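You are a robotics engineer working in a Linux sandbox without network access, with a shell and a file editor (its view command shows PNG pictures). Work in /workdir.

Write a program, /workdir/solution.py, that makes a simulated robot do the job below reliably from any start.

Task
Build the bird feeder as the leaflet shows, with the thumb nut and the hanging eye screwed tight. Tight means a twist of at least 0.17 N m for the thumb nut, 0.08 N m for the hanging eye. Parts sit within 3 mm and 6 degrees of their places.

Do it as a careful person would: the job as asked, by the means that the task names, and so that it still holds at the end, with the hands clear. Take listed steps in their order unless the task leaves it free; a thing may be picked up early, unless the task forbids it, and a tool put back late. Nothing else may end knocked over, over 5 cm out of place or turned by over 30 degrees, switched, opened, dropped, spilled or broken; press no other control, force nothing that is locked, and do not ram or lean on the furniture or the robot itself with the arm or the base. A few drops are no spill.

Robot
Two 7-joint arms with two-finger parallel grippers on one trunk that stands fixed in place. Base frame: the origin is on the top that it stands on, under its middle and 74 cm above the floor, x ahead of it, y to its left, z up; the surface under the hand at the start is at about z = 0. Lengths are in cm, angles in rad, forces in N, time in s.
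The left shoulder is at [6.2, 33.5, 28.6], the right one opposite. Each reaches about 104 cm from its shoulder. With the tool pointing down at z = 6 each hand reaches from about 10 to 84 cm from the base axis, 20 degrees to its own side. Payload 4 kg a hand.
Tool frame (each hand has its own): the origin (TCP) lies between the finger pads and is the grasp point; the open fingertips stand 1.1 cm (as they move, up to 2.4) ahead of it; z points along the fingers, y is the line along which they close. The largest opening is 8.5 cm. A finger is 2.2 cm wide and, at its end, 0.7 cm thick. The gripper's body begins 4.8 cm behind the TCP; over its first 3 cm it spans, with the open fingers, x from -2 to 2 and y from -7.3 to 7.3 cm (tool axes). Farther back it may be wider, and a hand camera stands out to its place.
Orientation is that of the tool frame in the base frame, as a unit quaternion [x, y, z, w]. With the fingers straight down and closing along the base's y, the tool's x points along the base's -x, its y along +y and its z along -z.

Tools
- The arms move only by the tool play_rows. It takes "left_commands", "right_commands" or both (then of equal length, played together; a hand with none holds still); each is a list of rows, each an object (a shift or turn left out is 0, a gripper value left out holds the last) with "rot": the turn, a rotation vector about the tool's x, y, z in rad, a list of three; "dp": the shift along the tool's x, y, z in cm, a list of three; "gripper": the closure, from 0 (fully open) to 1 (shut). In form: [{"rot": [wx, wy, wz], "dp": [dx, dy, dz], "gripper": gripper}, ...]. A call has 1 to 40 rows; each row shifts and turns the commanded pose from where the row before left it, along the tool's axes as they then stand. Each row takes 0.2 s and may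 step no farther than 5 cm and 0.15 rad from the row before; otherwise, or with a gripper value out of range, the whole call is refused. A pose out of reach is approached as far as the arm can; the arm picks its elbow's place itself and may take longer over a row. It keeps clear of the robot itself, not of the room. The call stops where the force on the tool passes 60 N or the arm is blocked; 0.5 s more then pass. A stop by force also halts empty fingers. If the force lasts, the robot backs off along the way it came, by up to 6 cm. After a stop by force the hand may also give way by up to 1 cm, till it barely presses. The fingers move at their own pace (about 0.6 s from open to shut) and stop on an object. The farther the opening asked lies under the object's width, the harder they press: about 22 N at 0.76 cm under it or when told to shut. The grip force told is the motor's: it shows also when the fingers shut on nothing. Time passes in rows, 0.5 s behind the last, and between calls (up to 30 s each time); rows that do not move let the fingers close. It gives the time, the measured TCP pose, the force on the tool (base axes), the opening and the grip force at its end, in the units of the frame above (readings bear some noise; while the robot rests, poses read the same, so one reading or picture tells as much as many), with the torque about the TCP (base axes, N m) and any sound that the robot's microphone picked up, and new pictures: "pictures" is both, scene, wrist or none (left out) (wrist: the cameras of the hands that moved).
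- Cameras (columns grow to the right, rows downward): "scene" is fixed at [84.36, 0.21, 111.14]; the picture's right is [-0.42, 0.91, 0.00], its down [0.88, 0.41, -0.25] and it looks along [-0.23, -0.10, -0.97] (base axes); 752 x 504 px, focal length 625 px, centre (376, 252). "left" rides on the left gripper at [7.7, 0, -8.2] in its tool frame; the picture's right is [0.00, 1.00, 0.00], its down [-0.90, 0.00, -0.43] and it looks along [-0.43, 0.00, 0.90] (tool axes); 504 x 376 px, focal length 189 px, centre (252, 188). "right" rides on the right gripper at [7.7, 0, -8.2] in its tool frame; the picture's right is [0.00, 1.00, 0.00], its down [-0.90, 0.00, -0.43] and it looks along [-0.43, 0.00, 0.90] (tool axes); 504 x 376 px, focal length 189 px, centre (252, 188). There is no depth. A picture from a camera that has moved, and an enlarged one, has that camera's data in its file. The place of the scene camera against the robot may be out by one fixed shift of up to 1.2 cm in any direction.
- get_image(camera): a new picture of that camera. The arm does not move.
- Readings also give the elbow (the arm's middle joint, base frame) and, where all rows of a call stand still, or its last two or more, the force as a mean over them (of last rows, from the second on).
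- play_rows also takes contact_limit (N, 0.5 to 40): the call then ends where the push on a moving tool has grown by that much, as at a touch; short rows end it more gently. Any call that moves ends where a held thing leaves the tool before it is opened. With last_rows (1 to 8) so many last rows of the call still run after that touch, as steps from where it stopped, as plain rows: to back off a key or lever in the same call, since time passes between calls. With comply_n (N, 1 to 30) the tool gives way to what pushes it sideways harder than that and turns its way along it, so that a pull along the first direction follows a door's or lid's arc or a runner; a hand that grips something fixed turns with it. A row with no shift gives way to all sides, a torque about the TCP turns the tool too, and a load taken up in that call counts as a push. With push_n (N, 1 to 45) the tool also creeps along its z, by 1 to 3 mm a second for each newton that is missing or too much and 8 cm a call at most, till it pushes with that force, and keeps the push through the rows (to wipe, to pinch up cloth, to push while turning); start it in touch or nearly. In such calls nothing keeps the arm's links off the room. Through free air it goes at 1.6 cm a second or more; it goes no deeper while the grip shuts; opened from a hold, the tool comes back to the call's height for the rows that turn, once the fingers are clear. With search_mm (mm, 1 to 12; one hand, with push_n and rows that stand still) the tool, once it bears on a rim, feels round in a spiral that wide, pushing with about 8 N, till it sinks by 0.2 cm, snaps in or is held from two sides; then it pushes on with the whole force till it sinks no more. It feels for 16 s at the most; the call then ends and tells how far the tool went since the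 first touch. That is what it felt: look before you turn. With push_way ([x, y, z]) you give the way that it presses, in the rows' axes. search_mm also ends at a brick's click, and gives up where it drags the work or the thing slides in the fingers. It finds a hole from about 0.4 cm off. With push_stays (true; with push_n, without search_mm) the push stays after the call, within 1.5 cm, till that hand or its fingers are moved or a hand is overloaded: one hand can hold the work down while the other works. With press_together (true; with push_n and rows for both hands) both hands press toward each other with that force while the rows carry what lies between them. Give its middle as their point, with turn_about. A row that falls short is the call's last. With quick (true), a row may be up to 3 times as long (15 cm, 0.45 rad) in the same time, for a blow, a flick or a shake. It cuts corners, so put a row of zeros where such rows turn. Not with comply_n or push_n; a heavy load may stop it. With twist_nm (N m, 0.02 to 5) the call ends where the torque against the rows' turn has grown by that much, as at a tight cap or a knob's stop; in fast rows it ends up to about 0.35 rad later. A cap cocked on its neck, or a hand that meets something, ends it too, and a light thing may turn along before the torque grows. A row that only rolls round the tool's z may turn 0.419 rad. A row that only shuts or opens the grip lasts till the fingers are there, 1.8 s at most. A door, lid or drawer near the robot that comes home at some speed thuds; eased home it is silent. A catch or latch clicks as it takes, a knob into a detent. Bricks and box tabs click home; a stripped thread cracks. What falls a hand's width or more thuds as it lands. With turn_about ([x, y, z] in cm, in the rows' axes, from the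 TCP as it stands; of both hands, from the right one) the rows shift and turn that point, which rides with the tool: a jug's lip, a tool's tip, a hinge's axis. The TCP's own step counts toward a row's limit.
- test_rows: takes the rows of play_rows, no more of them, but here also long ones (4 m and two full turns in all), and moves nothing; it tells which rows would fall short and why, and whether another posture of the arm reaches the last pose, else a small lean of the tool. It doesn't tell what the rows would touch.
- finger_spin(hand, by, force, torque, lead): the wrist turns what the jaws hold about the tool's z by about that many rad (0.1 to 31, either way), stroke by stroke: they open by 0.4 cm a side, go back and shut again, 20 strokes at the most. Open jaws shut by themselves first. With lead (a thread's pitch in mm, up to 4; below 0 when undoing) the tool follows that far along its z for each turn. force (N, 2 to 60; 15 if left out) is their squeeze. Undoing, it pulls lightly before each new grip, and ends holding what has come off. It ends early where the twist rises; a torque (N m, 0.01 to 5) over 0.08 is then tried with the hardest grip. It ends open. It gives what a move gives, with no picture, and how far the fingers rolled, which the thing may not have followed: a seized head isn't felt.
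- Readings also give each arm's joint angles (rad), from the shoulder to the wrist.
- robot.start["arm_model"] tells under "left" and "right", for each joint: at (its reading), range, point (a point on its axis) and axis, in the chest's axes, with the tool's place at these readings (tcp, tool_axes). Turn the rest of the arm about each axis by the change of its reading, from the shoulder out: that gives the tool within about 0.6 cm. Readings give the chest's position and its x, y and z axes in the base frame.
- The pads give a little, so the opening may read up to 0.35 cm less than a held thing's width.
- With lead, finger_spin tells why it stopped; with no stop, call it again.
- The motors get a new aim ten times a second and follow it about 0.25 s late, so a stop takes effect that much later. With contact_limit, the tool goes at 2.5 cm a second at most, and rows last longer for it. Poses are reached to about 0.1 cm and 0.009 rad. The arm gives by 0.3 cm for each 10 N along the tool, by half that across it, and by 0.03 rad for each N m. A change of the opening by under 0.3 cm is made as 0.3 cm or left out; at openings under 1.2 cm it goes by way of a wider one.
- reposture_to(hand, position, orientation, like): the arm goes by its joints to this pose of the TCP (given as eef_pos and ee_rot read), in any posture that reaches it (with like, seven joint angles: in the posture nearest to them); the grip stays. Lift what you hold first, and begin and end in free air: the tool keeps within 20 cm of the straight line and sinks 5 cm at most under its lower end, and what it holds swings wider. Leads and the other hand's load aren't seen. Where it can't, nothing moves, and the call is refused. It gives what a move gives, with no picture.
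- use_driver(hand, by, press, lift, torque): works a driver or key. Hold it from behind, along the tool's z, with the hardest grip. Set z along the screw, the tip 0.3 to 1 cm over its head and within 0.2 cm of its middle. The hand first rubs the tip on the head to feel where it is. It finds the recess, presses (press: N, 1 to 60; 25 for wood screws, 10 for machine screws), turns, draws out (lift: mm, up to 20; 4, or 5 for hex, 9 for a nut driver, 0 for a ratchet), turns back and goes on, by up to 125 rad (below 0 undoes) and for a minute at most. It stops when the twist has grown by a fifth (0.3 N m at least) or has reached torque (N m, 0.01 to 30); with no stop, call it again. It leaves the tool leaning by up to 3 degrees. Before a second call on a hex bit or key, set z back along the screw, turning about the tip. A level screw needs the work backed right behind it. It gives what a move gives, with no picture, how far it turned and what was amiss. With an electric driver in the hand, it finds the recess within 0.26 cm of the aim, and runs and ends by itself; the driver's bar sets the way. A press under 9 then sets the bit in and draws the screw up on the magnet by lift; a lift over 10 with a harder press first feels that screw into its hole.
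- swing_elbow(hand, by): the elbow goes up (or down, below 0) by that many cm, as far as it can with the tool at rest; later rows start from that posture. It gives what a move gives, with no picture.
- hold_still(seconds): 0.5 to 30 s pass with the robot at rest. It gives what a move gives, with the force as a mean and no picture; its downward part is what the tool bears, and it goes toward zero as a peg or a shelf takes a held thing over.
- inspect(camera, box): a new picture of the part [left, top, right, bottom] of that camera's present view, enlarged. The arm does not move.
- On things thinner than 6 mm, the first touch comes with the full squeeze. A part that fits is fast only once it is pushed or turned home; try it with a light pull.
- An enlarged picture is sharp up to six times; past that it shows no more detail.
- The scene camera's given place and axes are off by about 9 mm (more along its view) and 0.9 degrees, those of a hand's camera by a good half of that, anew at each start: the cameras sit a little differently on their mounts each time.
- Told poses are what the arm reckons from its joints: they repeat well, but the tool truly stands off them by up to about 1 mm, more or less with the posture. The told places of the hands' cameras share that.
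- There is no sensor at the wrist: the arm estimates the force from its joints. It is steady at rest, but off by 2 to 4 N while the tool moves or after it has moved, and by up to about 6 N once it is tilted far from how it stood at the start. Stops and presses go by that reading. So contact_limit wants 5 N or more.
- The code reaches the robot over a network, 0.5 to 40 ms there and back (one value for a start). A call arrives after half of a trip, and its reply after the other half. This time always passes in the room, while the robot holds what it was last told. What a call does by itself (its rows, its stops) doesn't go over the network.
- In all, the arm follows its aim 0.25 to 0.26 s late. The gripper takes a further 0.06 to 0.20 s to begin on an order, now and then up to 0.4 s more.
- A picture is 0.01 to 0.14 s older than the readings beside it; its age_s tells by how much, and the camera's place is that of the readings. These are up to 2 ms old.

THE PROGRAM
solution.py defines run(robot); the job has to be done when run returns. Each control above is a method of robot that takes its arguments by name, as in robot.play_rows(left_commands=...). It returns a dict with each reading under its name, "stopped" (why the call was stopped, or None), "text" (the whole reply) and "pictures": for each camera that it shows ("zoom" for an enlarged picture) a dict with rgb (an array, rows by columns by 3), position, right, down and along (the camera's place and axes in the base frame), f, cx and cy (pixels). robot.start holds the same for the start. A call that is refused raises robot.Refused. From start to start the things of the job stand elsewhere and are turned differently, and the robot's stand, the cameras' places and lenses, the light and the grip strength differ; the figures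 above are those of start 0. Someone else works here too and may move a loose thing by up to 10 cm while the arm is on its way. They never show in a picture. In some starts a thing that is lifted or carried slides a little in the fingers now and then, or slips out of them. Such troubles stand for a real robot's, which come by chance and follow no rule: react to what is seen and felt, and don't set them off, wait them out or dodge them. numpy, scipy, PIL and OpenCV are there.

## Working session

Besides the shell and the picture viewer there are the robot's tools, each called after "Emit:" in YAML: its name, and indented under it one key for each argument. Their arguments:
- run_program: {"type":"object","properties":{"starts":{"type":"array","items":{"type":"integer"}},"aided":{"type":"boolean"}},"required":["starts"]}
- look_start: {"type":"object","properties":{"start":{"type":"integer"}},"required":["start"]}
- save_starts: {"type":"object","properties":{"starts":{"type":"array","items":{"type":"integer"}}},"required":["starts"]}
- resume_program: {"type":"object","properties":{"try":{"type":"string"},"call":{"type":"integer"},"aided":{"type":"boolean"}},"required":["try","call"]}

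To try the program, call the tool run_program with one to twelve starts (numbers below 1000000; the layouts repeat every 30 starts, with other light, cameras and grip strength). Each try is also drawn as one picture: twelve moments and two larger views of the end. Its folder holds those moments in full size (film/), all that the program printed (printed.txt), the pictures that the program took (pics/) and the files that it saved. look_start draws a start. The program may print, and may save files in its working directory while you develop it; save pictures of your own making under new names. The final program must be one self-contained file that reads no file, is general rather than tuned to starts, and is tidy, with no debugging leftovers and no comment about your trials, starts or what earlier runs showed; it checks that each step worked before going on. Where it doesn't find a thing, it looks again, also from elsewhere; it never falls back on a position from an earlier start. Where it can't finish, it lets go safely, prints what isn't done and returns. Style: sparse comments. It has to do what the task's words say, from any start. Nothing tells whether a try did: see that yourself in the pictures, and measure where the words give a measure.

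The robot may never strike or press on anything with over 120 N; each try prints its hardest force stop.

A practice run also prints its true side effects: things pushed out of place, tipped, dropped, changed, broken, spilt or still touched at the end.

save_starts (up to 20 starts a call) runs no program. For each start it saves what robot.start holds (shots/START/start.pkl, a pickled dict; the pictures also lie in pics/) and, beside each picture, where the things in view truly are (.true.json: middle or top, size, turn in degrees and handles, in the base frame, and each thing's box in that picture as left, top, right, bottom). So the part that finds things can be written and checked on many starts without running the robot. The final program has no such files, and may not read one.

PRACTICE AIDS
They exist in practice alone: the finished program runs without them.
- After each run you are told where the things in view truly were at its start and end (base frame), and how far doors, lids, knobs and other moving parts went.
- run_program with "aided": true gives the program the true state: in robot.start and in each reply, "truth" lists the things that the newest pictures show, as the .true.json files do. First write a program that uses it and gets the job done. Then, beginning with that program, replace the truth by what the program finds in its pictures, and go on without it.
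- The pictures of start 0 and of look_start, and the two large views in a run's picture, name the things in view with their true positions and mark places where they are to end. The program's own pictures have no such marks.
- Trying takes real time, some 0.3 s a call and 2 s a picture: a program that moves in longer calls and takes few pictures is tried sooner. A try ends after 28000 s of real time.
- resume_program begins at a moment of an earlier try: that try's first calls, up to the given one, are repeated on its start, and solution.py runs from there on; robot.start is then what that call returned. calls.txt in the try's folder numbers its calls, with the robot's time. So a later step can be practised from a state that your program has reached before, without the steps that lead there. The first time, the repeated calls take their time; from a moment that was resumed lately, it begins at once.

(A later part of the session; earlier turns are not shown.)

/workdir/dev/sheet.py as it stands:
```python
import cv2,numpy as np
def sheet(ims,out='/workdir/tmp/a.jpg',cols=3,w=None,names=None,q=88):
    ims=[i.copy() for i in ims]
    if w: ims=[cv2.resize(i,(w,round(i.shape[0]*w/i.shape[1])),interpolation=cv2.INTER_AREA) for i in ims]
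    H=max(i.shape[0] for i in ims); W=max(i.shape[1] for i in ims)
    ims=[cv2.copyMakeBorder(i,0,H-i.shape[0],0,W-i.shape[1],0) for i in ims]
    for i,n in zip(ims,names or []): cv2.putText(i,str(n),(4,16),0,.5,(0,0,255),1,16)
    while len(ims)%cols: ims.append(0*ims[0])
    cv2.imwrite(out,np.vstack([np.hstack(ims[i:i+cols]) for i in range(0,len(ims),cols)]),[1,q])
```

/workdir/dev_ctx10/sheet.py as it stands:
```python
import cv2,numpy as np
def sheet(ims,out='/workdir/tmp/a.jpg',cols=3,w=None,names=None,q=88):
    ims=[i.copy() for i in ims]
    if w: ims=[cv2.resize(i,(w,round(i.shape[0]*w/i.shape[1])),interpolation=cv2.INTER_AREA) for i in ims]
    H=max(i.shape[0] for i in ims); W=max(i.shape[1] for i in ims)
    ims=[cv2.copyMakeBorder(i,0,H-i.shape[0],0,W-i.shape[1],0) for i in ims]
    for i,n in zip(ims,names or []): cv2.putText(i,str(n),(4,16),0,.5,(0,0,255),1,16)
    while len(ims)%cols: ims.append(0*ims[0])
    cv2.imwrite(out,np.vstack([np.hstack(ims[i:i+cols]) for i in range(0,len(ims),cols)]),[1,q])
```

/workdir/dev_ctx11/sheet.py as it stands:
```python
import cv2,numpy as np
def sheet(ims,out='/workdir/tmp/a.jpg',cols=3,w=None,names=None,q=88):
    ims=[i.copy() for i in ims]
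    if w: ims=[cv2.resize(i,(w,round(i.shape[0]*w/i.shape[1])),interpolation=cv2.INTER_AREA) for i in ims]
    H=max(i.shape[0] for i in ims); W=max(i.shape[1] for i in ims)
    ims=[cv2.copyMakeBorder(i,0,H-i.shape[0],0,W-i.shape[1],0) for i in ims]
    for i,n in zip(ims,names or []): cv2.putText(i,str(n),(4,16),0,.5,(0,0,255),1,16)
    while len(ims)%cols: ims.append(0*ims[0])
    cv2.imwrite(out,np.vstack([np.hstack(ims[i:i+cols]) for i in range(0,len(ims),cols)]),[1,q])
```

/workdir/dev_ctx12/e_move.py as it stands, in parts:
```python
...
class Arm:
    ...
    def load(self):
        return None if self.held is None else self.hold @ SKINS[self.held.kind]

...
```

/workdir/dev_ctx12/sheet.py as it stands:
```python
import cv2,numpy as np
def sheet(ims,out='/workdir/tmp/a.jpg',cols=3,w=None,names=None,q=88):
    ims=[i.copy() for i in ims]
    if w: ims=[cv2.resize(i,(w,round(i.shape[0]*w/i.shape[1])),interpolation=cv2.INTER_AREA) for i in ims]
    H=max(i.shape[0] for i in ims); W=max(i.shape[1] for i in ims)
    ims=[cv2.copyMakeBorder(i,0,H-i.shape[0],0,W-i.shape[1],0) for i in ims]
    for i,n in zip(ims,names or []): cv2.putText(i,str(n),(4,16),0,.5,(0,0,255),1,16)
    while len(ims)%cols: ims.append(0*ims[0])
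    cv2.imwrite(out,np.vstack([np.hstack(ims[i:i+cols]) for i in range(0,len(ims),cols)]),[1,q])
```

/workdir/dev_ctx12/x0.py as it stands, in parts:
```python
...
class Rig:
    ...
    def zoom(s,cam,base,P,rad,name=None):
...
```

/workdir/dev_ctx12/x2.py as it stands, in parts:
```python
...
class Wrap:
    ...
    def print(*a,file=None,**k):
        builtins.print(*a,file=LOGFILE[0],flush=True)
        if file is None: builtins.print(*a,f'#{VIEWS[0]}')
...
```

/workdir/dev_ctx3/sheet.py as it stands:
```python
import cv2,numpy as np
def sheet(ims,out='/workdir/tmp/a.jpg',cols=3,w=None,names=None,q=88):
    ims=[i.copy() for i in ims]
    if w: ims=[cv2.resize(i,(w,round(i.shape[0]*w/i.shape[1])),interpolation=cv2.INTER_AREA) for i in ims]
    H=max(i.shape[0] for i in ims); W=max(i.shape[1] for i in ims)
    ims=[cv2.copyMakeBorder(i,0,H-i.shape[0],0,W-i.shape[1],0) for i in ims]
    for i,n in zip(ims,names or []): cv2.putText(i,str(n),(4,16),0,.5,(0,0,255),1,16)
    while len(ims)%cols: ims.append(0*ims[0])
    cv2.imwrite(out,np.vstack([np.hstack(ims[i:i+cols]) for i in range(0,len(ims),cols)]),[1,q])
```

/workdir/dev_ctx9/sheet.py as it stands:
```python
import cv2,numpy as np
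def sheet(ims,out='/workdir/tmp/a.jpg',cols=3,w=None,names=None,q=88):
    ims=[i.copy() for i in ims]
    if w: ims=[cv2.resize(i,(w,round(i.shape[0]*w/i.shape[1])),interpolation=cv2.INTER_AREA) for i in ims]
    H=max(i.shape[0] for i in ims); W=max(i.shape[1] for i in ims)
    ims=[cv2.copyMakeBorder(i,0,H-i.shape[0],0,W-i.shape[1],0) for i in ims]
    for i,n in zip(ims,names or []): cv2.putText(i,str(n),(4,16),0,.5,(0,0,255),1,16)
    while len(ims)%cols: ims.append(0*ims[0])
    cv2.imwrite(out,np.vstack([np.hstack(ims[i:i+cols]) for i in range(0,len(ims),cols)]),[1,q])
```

```bash
cd /workdir && cat tmp/pp.py; for s in 571 572 579; do echo == $s; ls runs/059_start$s; ls runs/059_start$s/film; ls runs/059_start$s/pics | grep png | wc -l; done
```

```text
import json,glob,sys
sys.path[:0]=['/workdir/dev']
from sheet import *
import numpy as np, cv2
run=glob.glob('/workdir/runs/'+sys.argv[1].replace('_','_start'))[0]
F=sorted(glob.glob(run+'/pics/*.json'),key=lambda f:int(f.split('/')[-1].split('_')[0])); N=lambda f:int(f.split('/')[-1].split('_')[0])
if sys.argv[2]=='l':
    print(' '.join(f"{N(f)}{f.split('_')[-1][0]}{[round(x) for x in json.load(open(f))['position']]}".replace(' ','') for f in F if int(sys.argv[3])<=N(f)<=int(sys.argv[4])))
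else:
    want=list(map(int,sys.argv[4:])); G=[f for f in F if N(f) in want]
    sheet([cv2.imread(f[:-4]+'png') for f in G],cols=int(sys.argv[2]),w=int(sys.argv[3]),names=[f.split('/')[-1][:-5] for f in G])
== 571
calls.txt
film
film.png
pics
printed.txt
solution.py
00_0s.png
01_52s.png
02_118s.png
03_199s.png
04_323s.png
05_428s.png
06_492s.png
07_564s.png
08_671s.png
09_834s.png
10_937s.png
11_1030s.png
261
== 572
calls.txt
film
film.png
pics
printed.txt
solution.py
00_0s.png
01_65s.png
02_158s.png
03_262s.png
04_364s.png
05_413s.png
06_494s.png
07_617s.png
08_738s.png
09_761s.png
10_797s.png
11_934s.png
257
== 579
calls.txt
film
film.png
pics
printed.txt
solution.py
00_0s.png
01_65s.png
02_117s.png
03_197s.png
04_324s.png
05_402s.png
06_446s.png
07_505s.png
08_666s.png
09_792s.png
10_840s.png
11_969s.png
246
```

View /workdir/runs/059_start572/film.png

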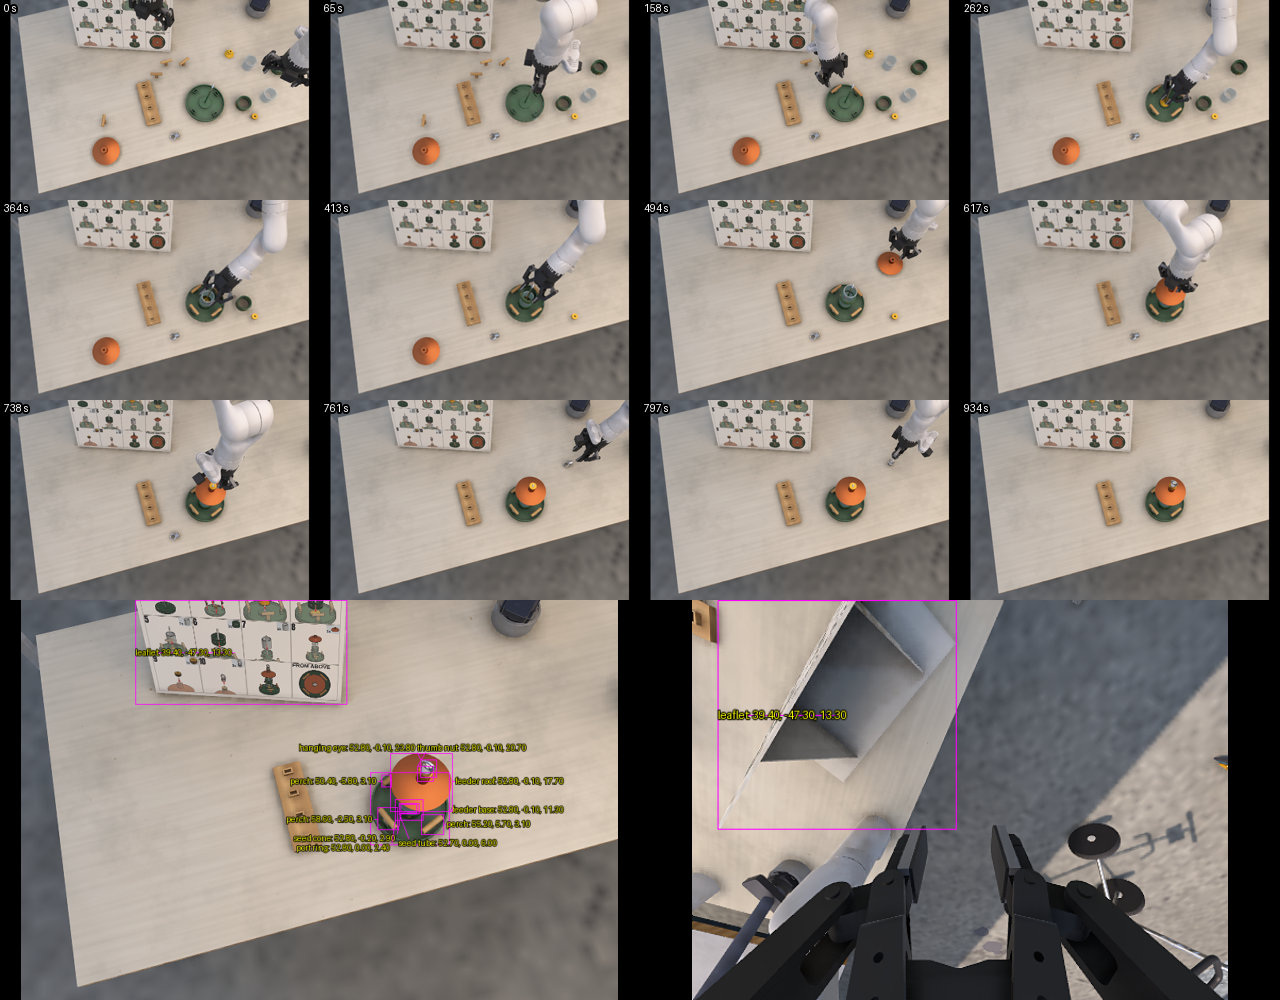

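```bash
cd /workdir && cat > tmp/hid.py <<'EOF'
import json,glob,sys
import numpy as np, cv2
runs={'059_start571':(49.7,-10.1),'059_start572':(52.8,-0.1),'059_start579':(32.0,7.2)}
for r,b in runs.items():
    F=sorted(glob.glob('runs/'+r+'/pics/*.json'),key=lambda f:int(f.split('/')[-1].split('_')[0]))
    out=[]
    for f in F:
        if 'true' in f: continue
        j=json.load(open(f)); p=np.array(j['position'])
        if np.hypot(p[0]-b[0],p[1]-b[1])<4 and p[2]<60:
            out.append(f.split('/')[-1][:-5]+str([round(x) for x in p]).replace(' ',''))
    print(r,' '.join(out))
EOF
python3 tmp/hid.py
```

```text
059_start571 504_zoom[49,-9,43] 505_zoom[49,-9,43]
059_start572 492_zoom[53,0,43] 493_zoom[53,0,43]
059_start579 435_zoom[31,8,43] 436_zoom[31,8,43]
```

```bash
cd /workdir && python3 - <<'EOF'
import sys,cv2
sys.path[:0]=['/workdir/dev']
from sheet import *
G=['runs/059_start571/pics/504_zoom.png','runs/059_start572/pics/492_zoom.png','runs/059_start579/pics/435_zoom.png','runs/059_start571/pics/505_zoom.png','runs/059_start572/pics/493_zoom.png','runs/059_start579/pics/436_zoom.png']
sheet([cv2.imread(f) for f in G],cols=3,w=520,names=[f[14:17]+' '+f.split('/')[-1][:3] for f in G])
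EOF
```

```text
(no output)
```

View /workdir/tmp/a.jpg

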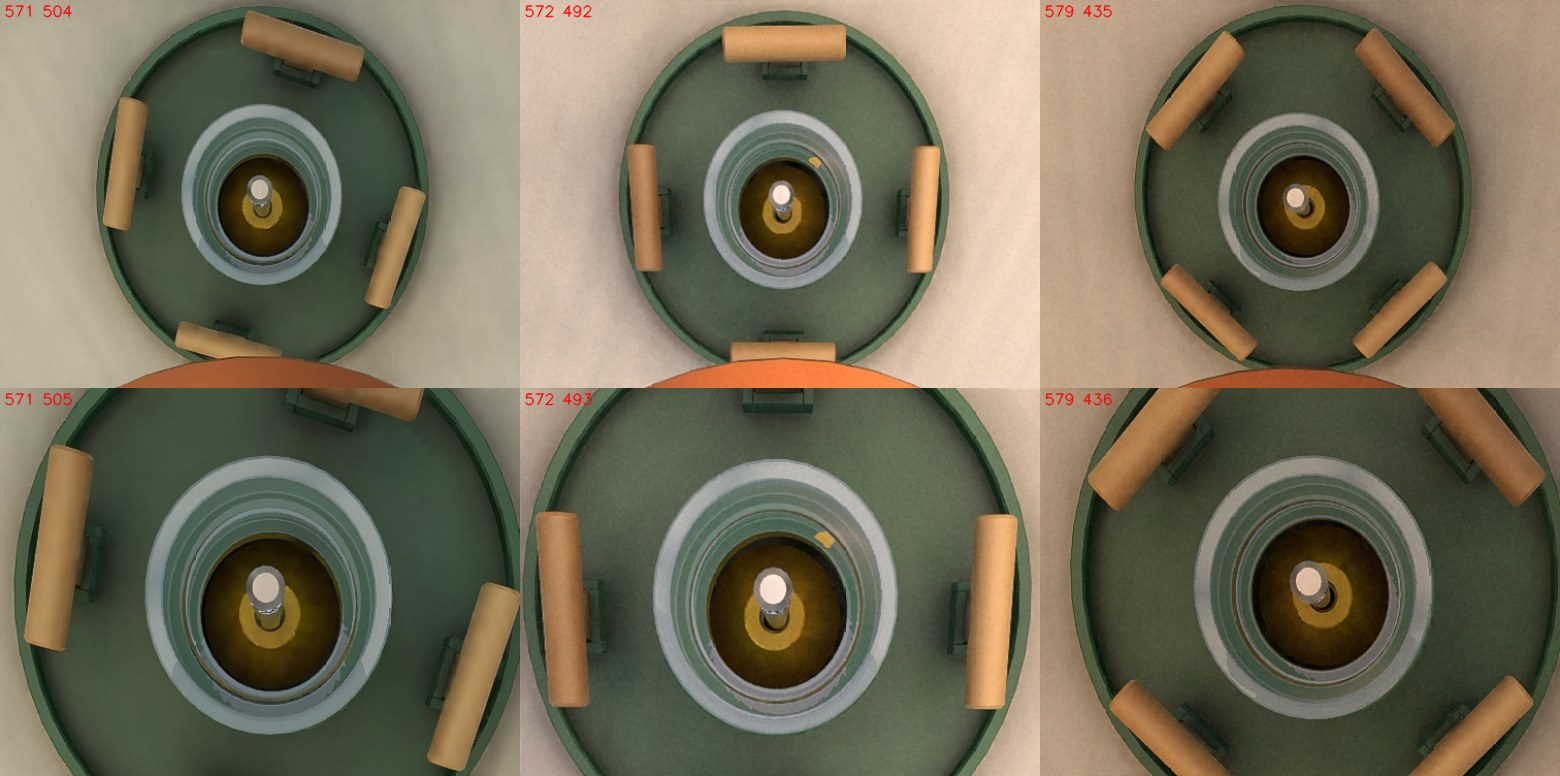

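```bash
cd /workdir && python3 tmp/pp.py 059_571 l 380 504; grep -n "def true_up" -A48 solution.py | head -120
```

```text
381z[52,0,12] 384z[54,-21,35] 385z[54,-21,35] 387z[54,-21,30] 388z[54,-21,30] 396z[54,-21,9] 400z[55,-25,13] 402z[55,-25,15] 403s[76,4,104] 407r[41,4,13] 408s[76,4,104] 409z[41,4,13] 410s[76,4,104] 411z[76,4,104] 419r[22,14,13] 420s[76,4,104] 421z[22,14,13] 424z[22,13,6] 426z[22,14,6] 428z[22,14,13] 436z[51,-21,36] 437z[51,-22,36] 439z[51,-22,31] 440z[51,-22,31] 447z[51,-22,14] 451z[51,-25,19] 453z[51,-25,24] 454s[76,4,104] 458r[52,-36,14] 459s[76,4,104] 460z[52,-36,14] 463z[52,-36,7] 465z[52,-36,7] 467z[52,-36,14] 470z[54,-21,36] 471z[54,-21,36] 473z[53,-21,32] 474z[53,-21,32] 480z[53,-21,17] 484z[55,-24,22] 486z[55,-24,25] 487s[76,4,104] 491r[67,-50,21] 492s[76,4,104] 493z[67,-50,21] 496z[67,-50,14] 498z[67,-50,14] 500z[67,-50,21] 504z[49,-9,43]
2488:def true_up(arm, ring):
2489-    """Looks at the ports of a seated ring, and turns it back if it has been twisted off its place."""
2490-    width, R = GRIPS["ring"][0].width, arm.aim.R
2491-
2492-    def legs(*places):
2493-        pinch = Pose(ring.pose.p + 3.8 * UP - (fingertip(width) - 1.1) * R[:, 2], R)
2494-        way = [Leg((pinch.turned(angle * UP, ring.pose.p) @ Pose((0, 0, -back))).shifted(rise * UP), width + 1.0, 0.2, spare=(ring,))
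2495-               for angle, back, rise in places]
2496-        if not (arm.way_clear(arm.pose, way) and arm.can_follow(arm.q, arm.pose, way)[0][0]):
2497-            raise Blocked("the hand cannot get at the ring")
2498-        return [leg.pose for leg in way]
2499-
2500-    for last in (False, False, False, True):
2501-        arm.go(legs((0, 6, 5)), step=2)
2502-        ring.pose = Pose(ring.pose.p, arm.rig.base.pose.R)
2503-        view = arm.camera.close_up("ring", ring.pose, 0.8)
2504-        fit = arm.camera.fit_standing(ring, 0.12, [view], 0.2)
2505-        twist = port_turn(view, Thing("ring", fit.pose)).yaw
2506-        if abs(twist) < (5 if last else 3) * DEG:
2507-            return
2508-        if last or fit.support < 0.28:
2509-            raise Failed(f"a ring looks turned by {abs(twist) / DEG:.0f} degrees")
2510-        ring.pose = Pose(fit.pose.p, ring.pose.R)
2511-        behind, around, turned, away = legs((0, 6, 0), (0, 0, 0), (-twist, 0, 0), (-twist, 6, 0))
2512-        arm.set_gap(width + 1.0)
2513-        try:
2514-            arm.go([behind, around], step=2)
2515-            arm.go_exactly(around)
2516-            arm.set_gap(0)
2517-            arm.go([turned], swing=0.02, rest=2)
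2518-        finally:
2519-            arm.set_gap(width + 0.2)
2520-            arm.set_gap(width + 1.0)
2521-        arm.go([away], step=2)
2522-
2523-
2524-def seat_part(visit):
2525-    thing, seat = visit.thing, visit.seat
2526-    visit.arm.setbacks += 1
2527-    with visiting(visit) as arm:
2528-        place = line_up(visit)
2529-        if seat.kind in ("cone", "roof") + SCREWED:
2530-            place = enter(arm, place, ROD_TOP - (0.37 if seat.kind == "eye" else 1.5) - seat.pose.p[2])
2531-        if seat.kind in SCREWED:
2532-            left = lower(arm, place) if seat.kind == "nut" else (arm.pose @ arm.hold).p[2] - place.p[2]
2533-            arm.go([place.shifted((left - 0.05) * UP) @ arm.hold.inverse()], strict=False)
2534-            return screw(arm, seat)
2535-        if seat.kind != "perch":
2536-            slide_down(arm, place.shifted((seat.depth + 0.8) * UP))
```

```bash
cd /workdir && python3 - <<'EOF'
import sys,cv2,glob,json
import numpy as np
sys.path[:0]=['/workdir/dev']
from sheet import *
G=[]
for s in (560,563,565,568):
    F=sorted([f for f in glob.glob(f'runs/058_start{s}/pics/*zoom.json')],key=lambda f:int(f.split('/')[-1].split('_')[0]))
    c=[f for f in F if 42.3<json.load(open(f))['position'][2]<43.7]
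    c=[f for f in c if int(f.split('/')[-1].split('_')[0])>300]
    print(s,[f.split('/')[-1] for f in c])
    if c: G.append(c[-2][:-4]+'png' if len(c)>1 else c[0][:-4]+'png')
sheet([cv2.imread(f) for f in G],cols=4,w=400,names=[f[14:17]+' '+f.split('/')[-1][:3] for f in G])
EOF
```

```text
560 ['486_zoom.json', '487_zoom.json', '762_zoom.json', '763_zoom.json']
563 ['533_zoom.json', '534_zoom.json', '745_zoom.json', '746_zoom.json', '815_zoom.json', '816_zoom.json']
565 ['471_zoom.json', '472_zoom.json']
568 ['449_zoom.json', '450_zoom.json']
```

View /workdir/tmp/a.jpg

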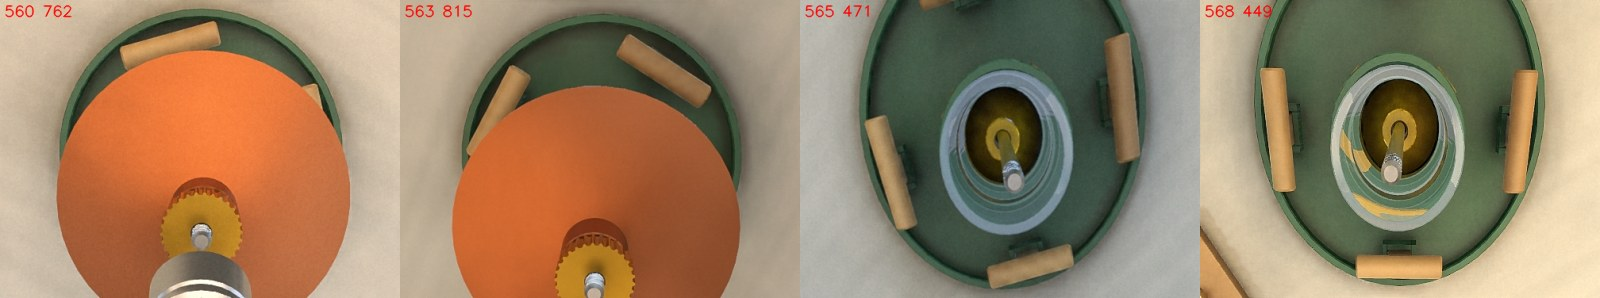

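```bash
cd /workdir && python3 - <<'EOF'
import sys,cv2,json
import numpy as np
sys.path[:0]=['/workdir/dev']
from sheet import *
def marked(f,c,yaw,z):
    im=cv2.imread(f+'.png'); j=json.load(open(f+'.json'))
    p=np.array(j['position']); r,d,a=[np.array(j[k]) for k in('right','down','along')]
    v=p[:2]-np.array(c); print(f,'camera azimuth',round(np.degrees(np.arctan2(v[1],v[0])),1),'base yaw mod 90',yaw%90)
    return im
ims=[cv2.imread('runs/058_start560/pics/486_zoom.png'),cv2.imread('runs/058_start563/pics/533_zoom.png'),
 marked('runs/059_start571/pics/402_zoom',(49.7,-10.1),139,2.4),marked('runs/059_start571/pics/486_zoom',(49.7,-10.1),139,9.7)]
sheet(ims,cols=2,w=600,names=['560','563','571 lower','571 upper'])
EOF
grep -n "def port_turn" -A32 solution.py; grep -n "^class View" -A30 solution.py | head -50
```

```text
runs/059_start571/pics/402_zoom camera azimuth -70.2 base yaw mod 90 49
runs/059_start571/pics/486_zoom camera azimuth -70.5 base yaw mod 90 49
1713:def port_turn(view, ring):
1714-    """The turn of a ring that puts its brass ports where the picture shows them."""
1715-    angles, rim = np.arange(0, 360, 2) * DEG, np.arange(12) * PI / 6
1716-
1717-    def brass(radius):
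1718-        around = angles[:, None] + radius / 2.95 * np.cos(rim)
1719-        points = ring.pose @ np.stack([2.97 * np.cos(around), 2.97 * np.sin(around), 1.6 + radius * np.sin(rim) + 0 * around], -1)
1720-        facing = ((points - ring.centre) * unit(view.frame.p - points)).sum(-1) > 0.8
1721-        r, g, b = np.moveaxis(view.sample(view.smooth, view.project(points)), -1, 0)
1722-        return (np.clip((r - b) / (r + g + b + 20) * 5 - 0.2, 0, 1) * (r > 0.95 * g) * facing * view.shows(points)).mean(1)
1723-
1724-    score = np.maximum(brass(0.5) - 1.5 * brass(0.85), 0).reshape(4, -1).sum(0)
1725-    mean = np.sum(score ** 4 * np.exp(4j * angles[:45]))
1726-    return Pose(R=rot_z(np.angle(mean) / 4 if score.max() > 0.3 else 0))
1727-
1728-
1729-# ---------------------------------------------------------------- choosing grips
1730-
1731-RISE = 7.0
1732-SLANT = 0.65
1733-LEANS = (0, 20, -20, 30, -30, 40, -40, 50, -50, 60, -60)
1734-# Where on the pads a makeshift grip may hold: how far off their middle line, and how far from their tips.
1735-BITES = ((0, 1.2), (0.65, 0.5), (-0.3, 0.5))
1736-
1737-
1738-@dataclass(eq=False)
1739-class Grip:
1740-    """A way to hold a thing: the tool's pose in the thing's frame. A final one can bring it into its seat."""
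1741-    tool: Pose
1742-    width: float
1743-    cost: float
1744-    final: bool
1745-
987:class View:
988-    """A picture with its camera; error corrects the camera's told place, white is the table's colour in it."""
989-
990-    def __init__(self, picture, error=None, white=(190, 180, 165), hand=None, balls=()):
991-        self.rgb = np.asarray(picture["rgb"])
992-        axes = np.column_stack([picture["right"], picture["down"], picture["along"]])
993-        self.told = Pose(picture["position"], Rotation.from_matrix(axes).as_matrix())
994-        self.frame = self.told @ (error or Pose())
995-        self.f, self.middle = float(picture["f"]), vec(picture["cx"], picture["cy"]) - 0.5
996-        self.size = vec(*self.rgb.shape[1::-1])
997-        self.white, self.hand, self.balls, self.tints = np.array(white, np.float32), hand, balls, {}
998-        self.smooth = cv2.GaussianBlur(self.rgb.astype(np.float32), (0, 0), 0.8)
999-
1000-    def tint(self, name):
1001-        """How well each pixel has a colour, from 0 to 1."""
1002-        if name not in self.tints:
1003-            r, g, b = np.moveaxis(np.log((self.smooth + 4) / (self.white + 4)), 2, 0)
1004-            hue, reach, least = TINTS[name]
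1005-            off = np.abs(wrap(np.arctan2(b - g, r - g) / DEG - hue, 360))
1006-            fitting = np.clip(2.5 - 2 * off / reach, 0, 1) * np.clip(np.hypot(r - g, b - g) / least - 0.5, 0, 1)
1007-            self.tints[name] = fitting.astype(np.float32)
1008-        return self.tints[name]
1009-
1010-    def project(self, points):
1011-        c = self.frame.local(points)
1012-        return self.f * c[..., :2] / np.maximum(c[..., 2:], 1e-3) + self.middle
1013-
1014-    def rays(self, pixels):
1015-        flat = (np.asarray(pixels, float) - self.middle) / self.f
1016-        return np.concatenate([flat, np.ones_like(flat[..., :1])], -1) @ self.frame.R.T
1017-
```

View /workdir/tmp/a.jpg

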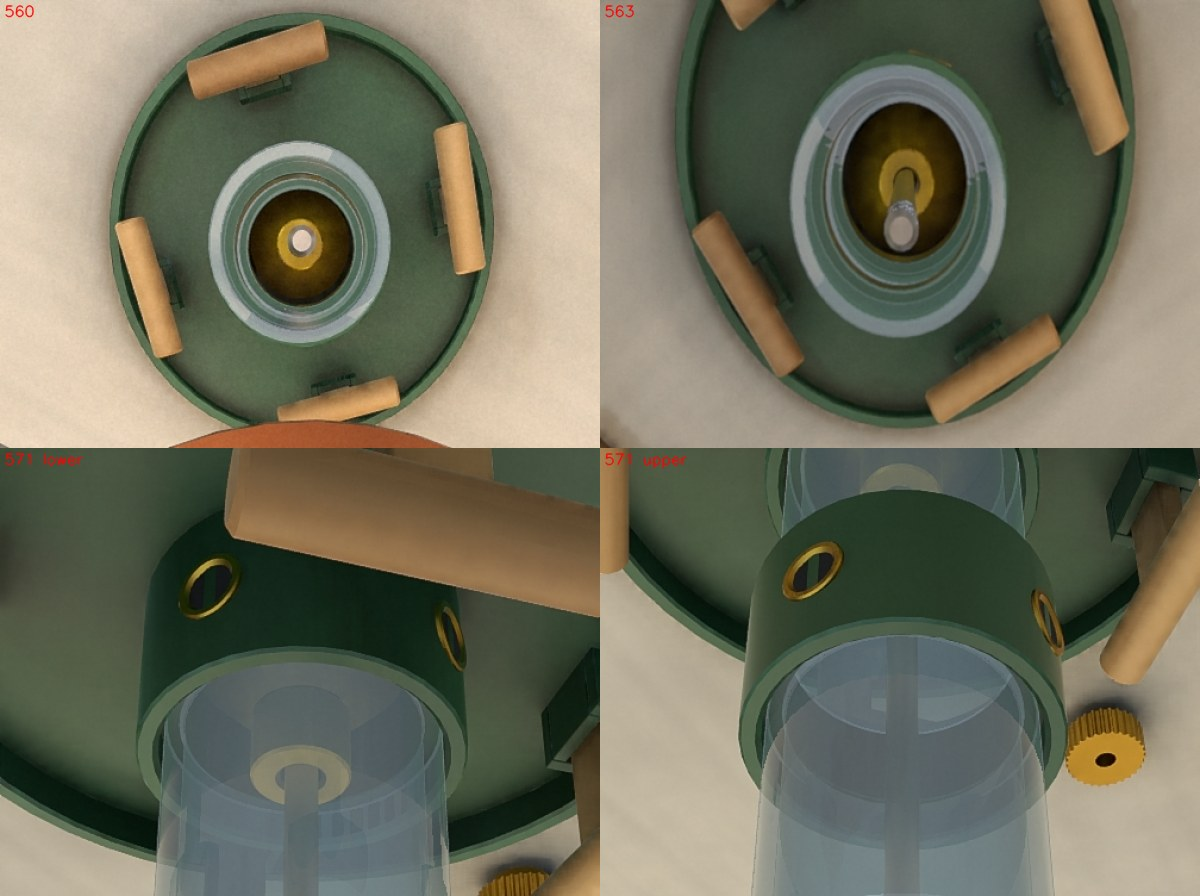

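```bash
cd /workdir && cmp solution.py runs/059_start579/solution.py && echo "same as tried"; python3 -m py_compile solution.py && echo compiles; grep -nE "^(import|from) " solution.py; grep -nE "open\(|np\.load|pickle|imread|imwrite|truth|LOG|TODO|debug" solution.py; grep -n "print(" solution.py; grep -niE "#.*(trial|start [0-9]|earlier run|run [0-9])" solution.py; grep -c . solution.py
```

```text
same as tried
compiles
2:import contextlib
3:import functools
4:import itertools
5:import math
6:from dataclasses import dataclass, field, replace
8:import cv2
9:import numpy as np
10:from scipy.optimize import least_squares
11:from scipy.spatial.transform import Rotation
2663:            print(f"Setback: {trouble}.")
2689:        print("The feeder is built.", *rig.flaws.values())
2691:        print(f"Stopped: {trouble}. Not done:", ", ".join(seat.kind for seats in steps for seat in seats))
2252
```

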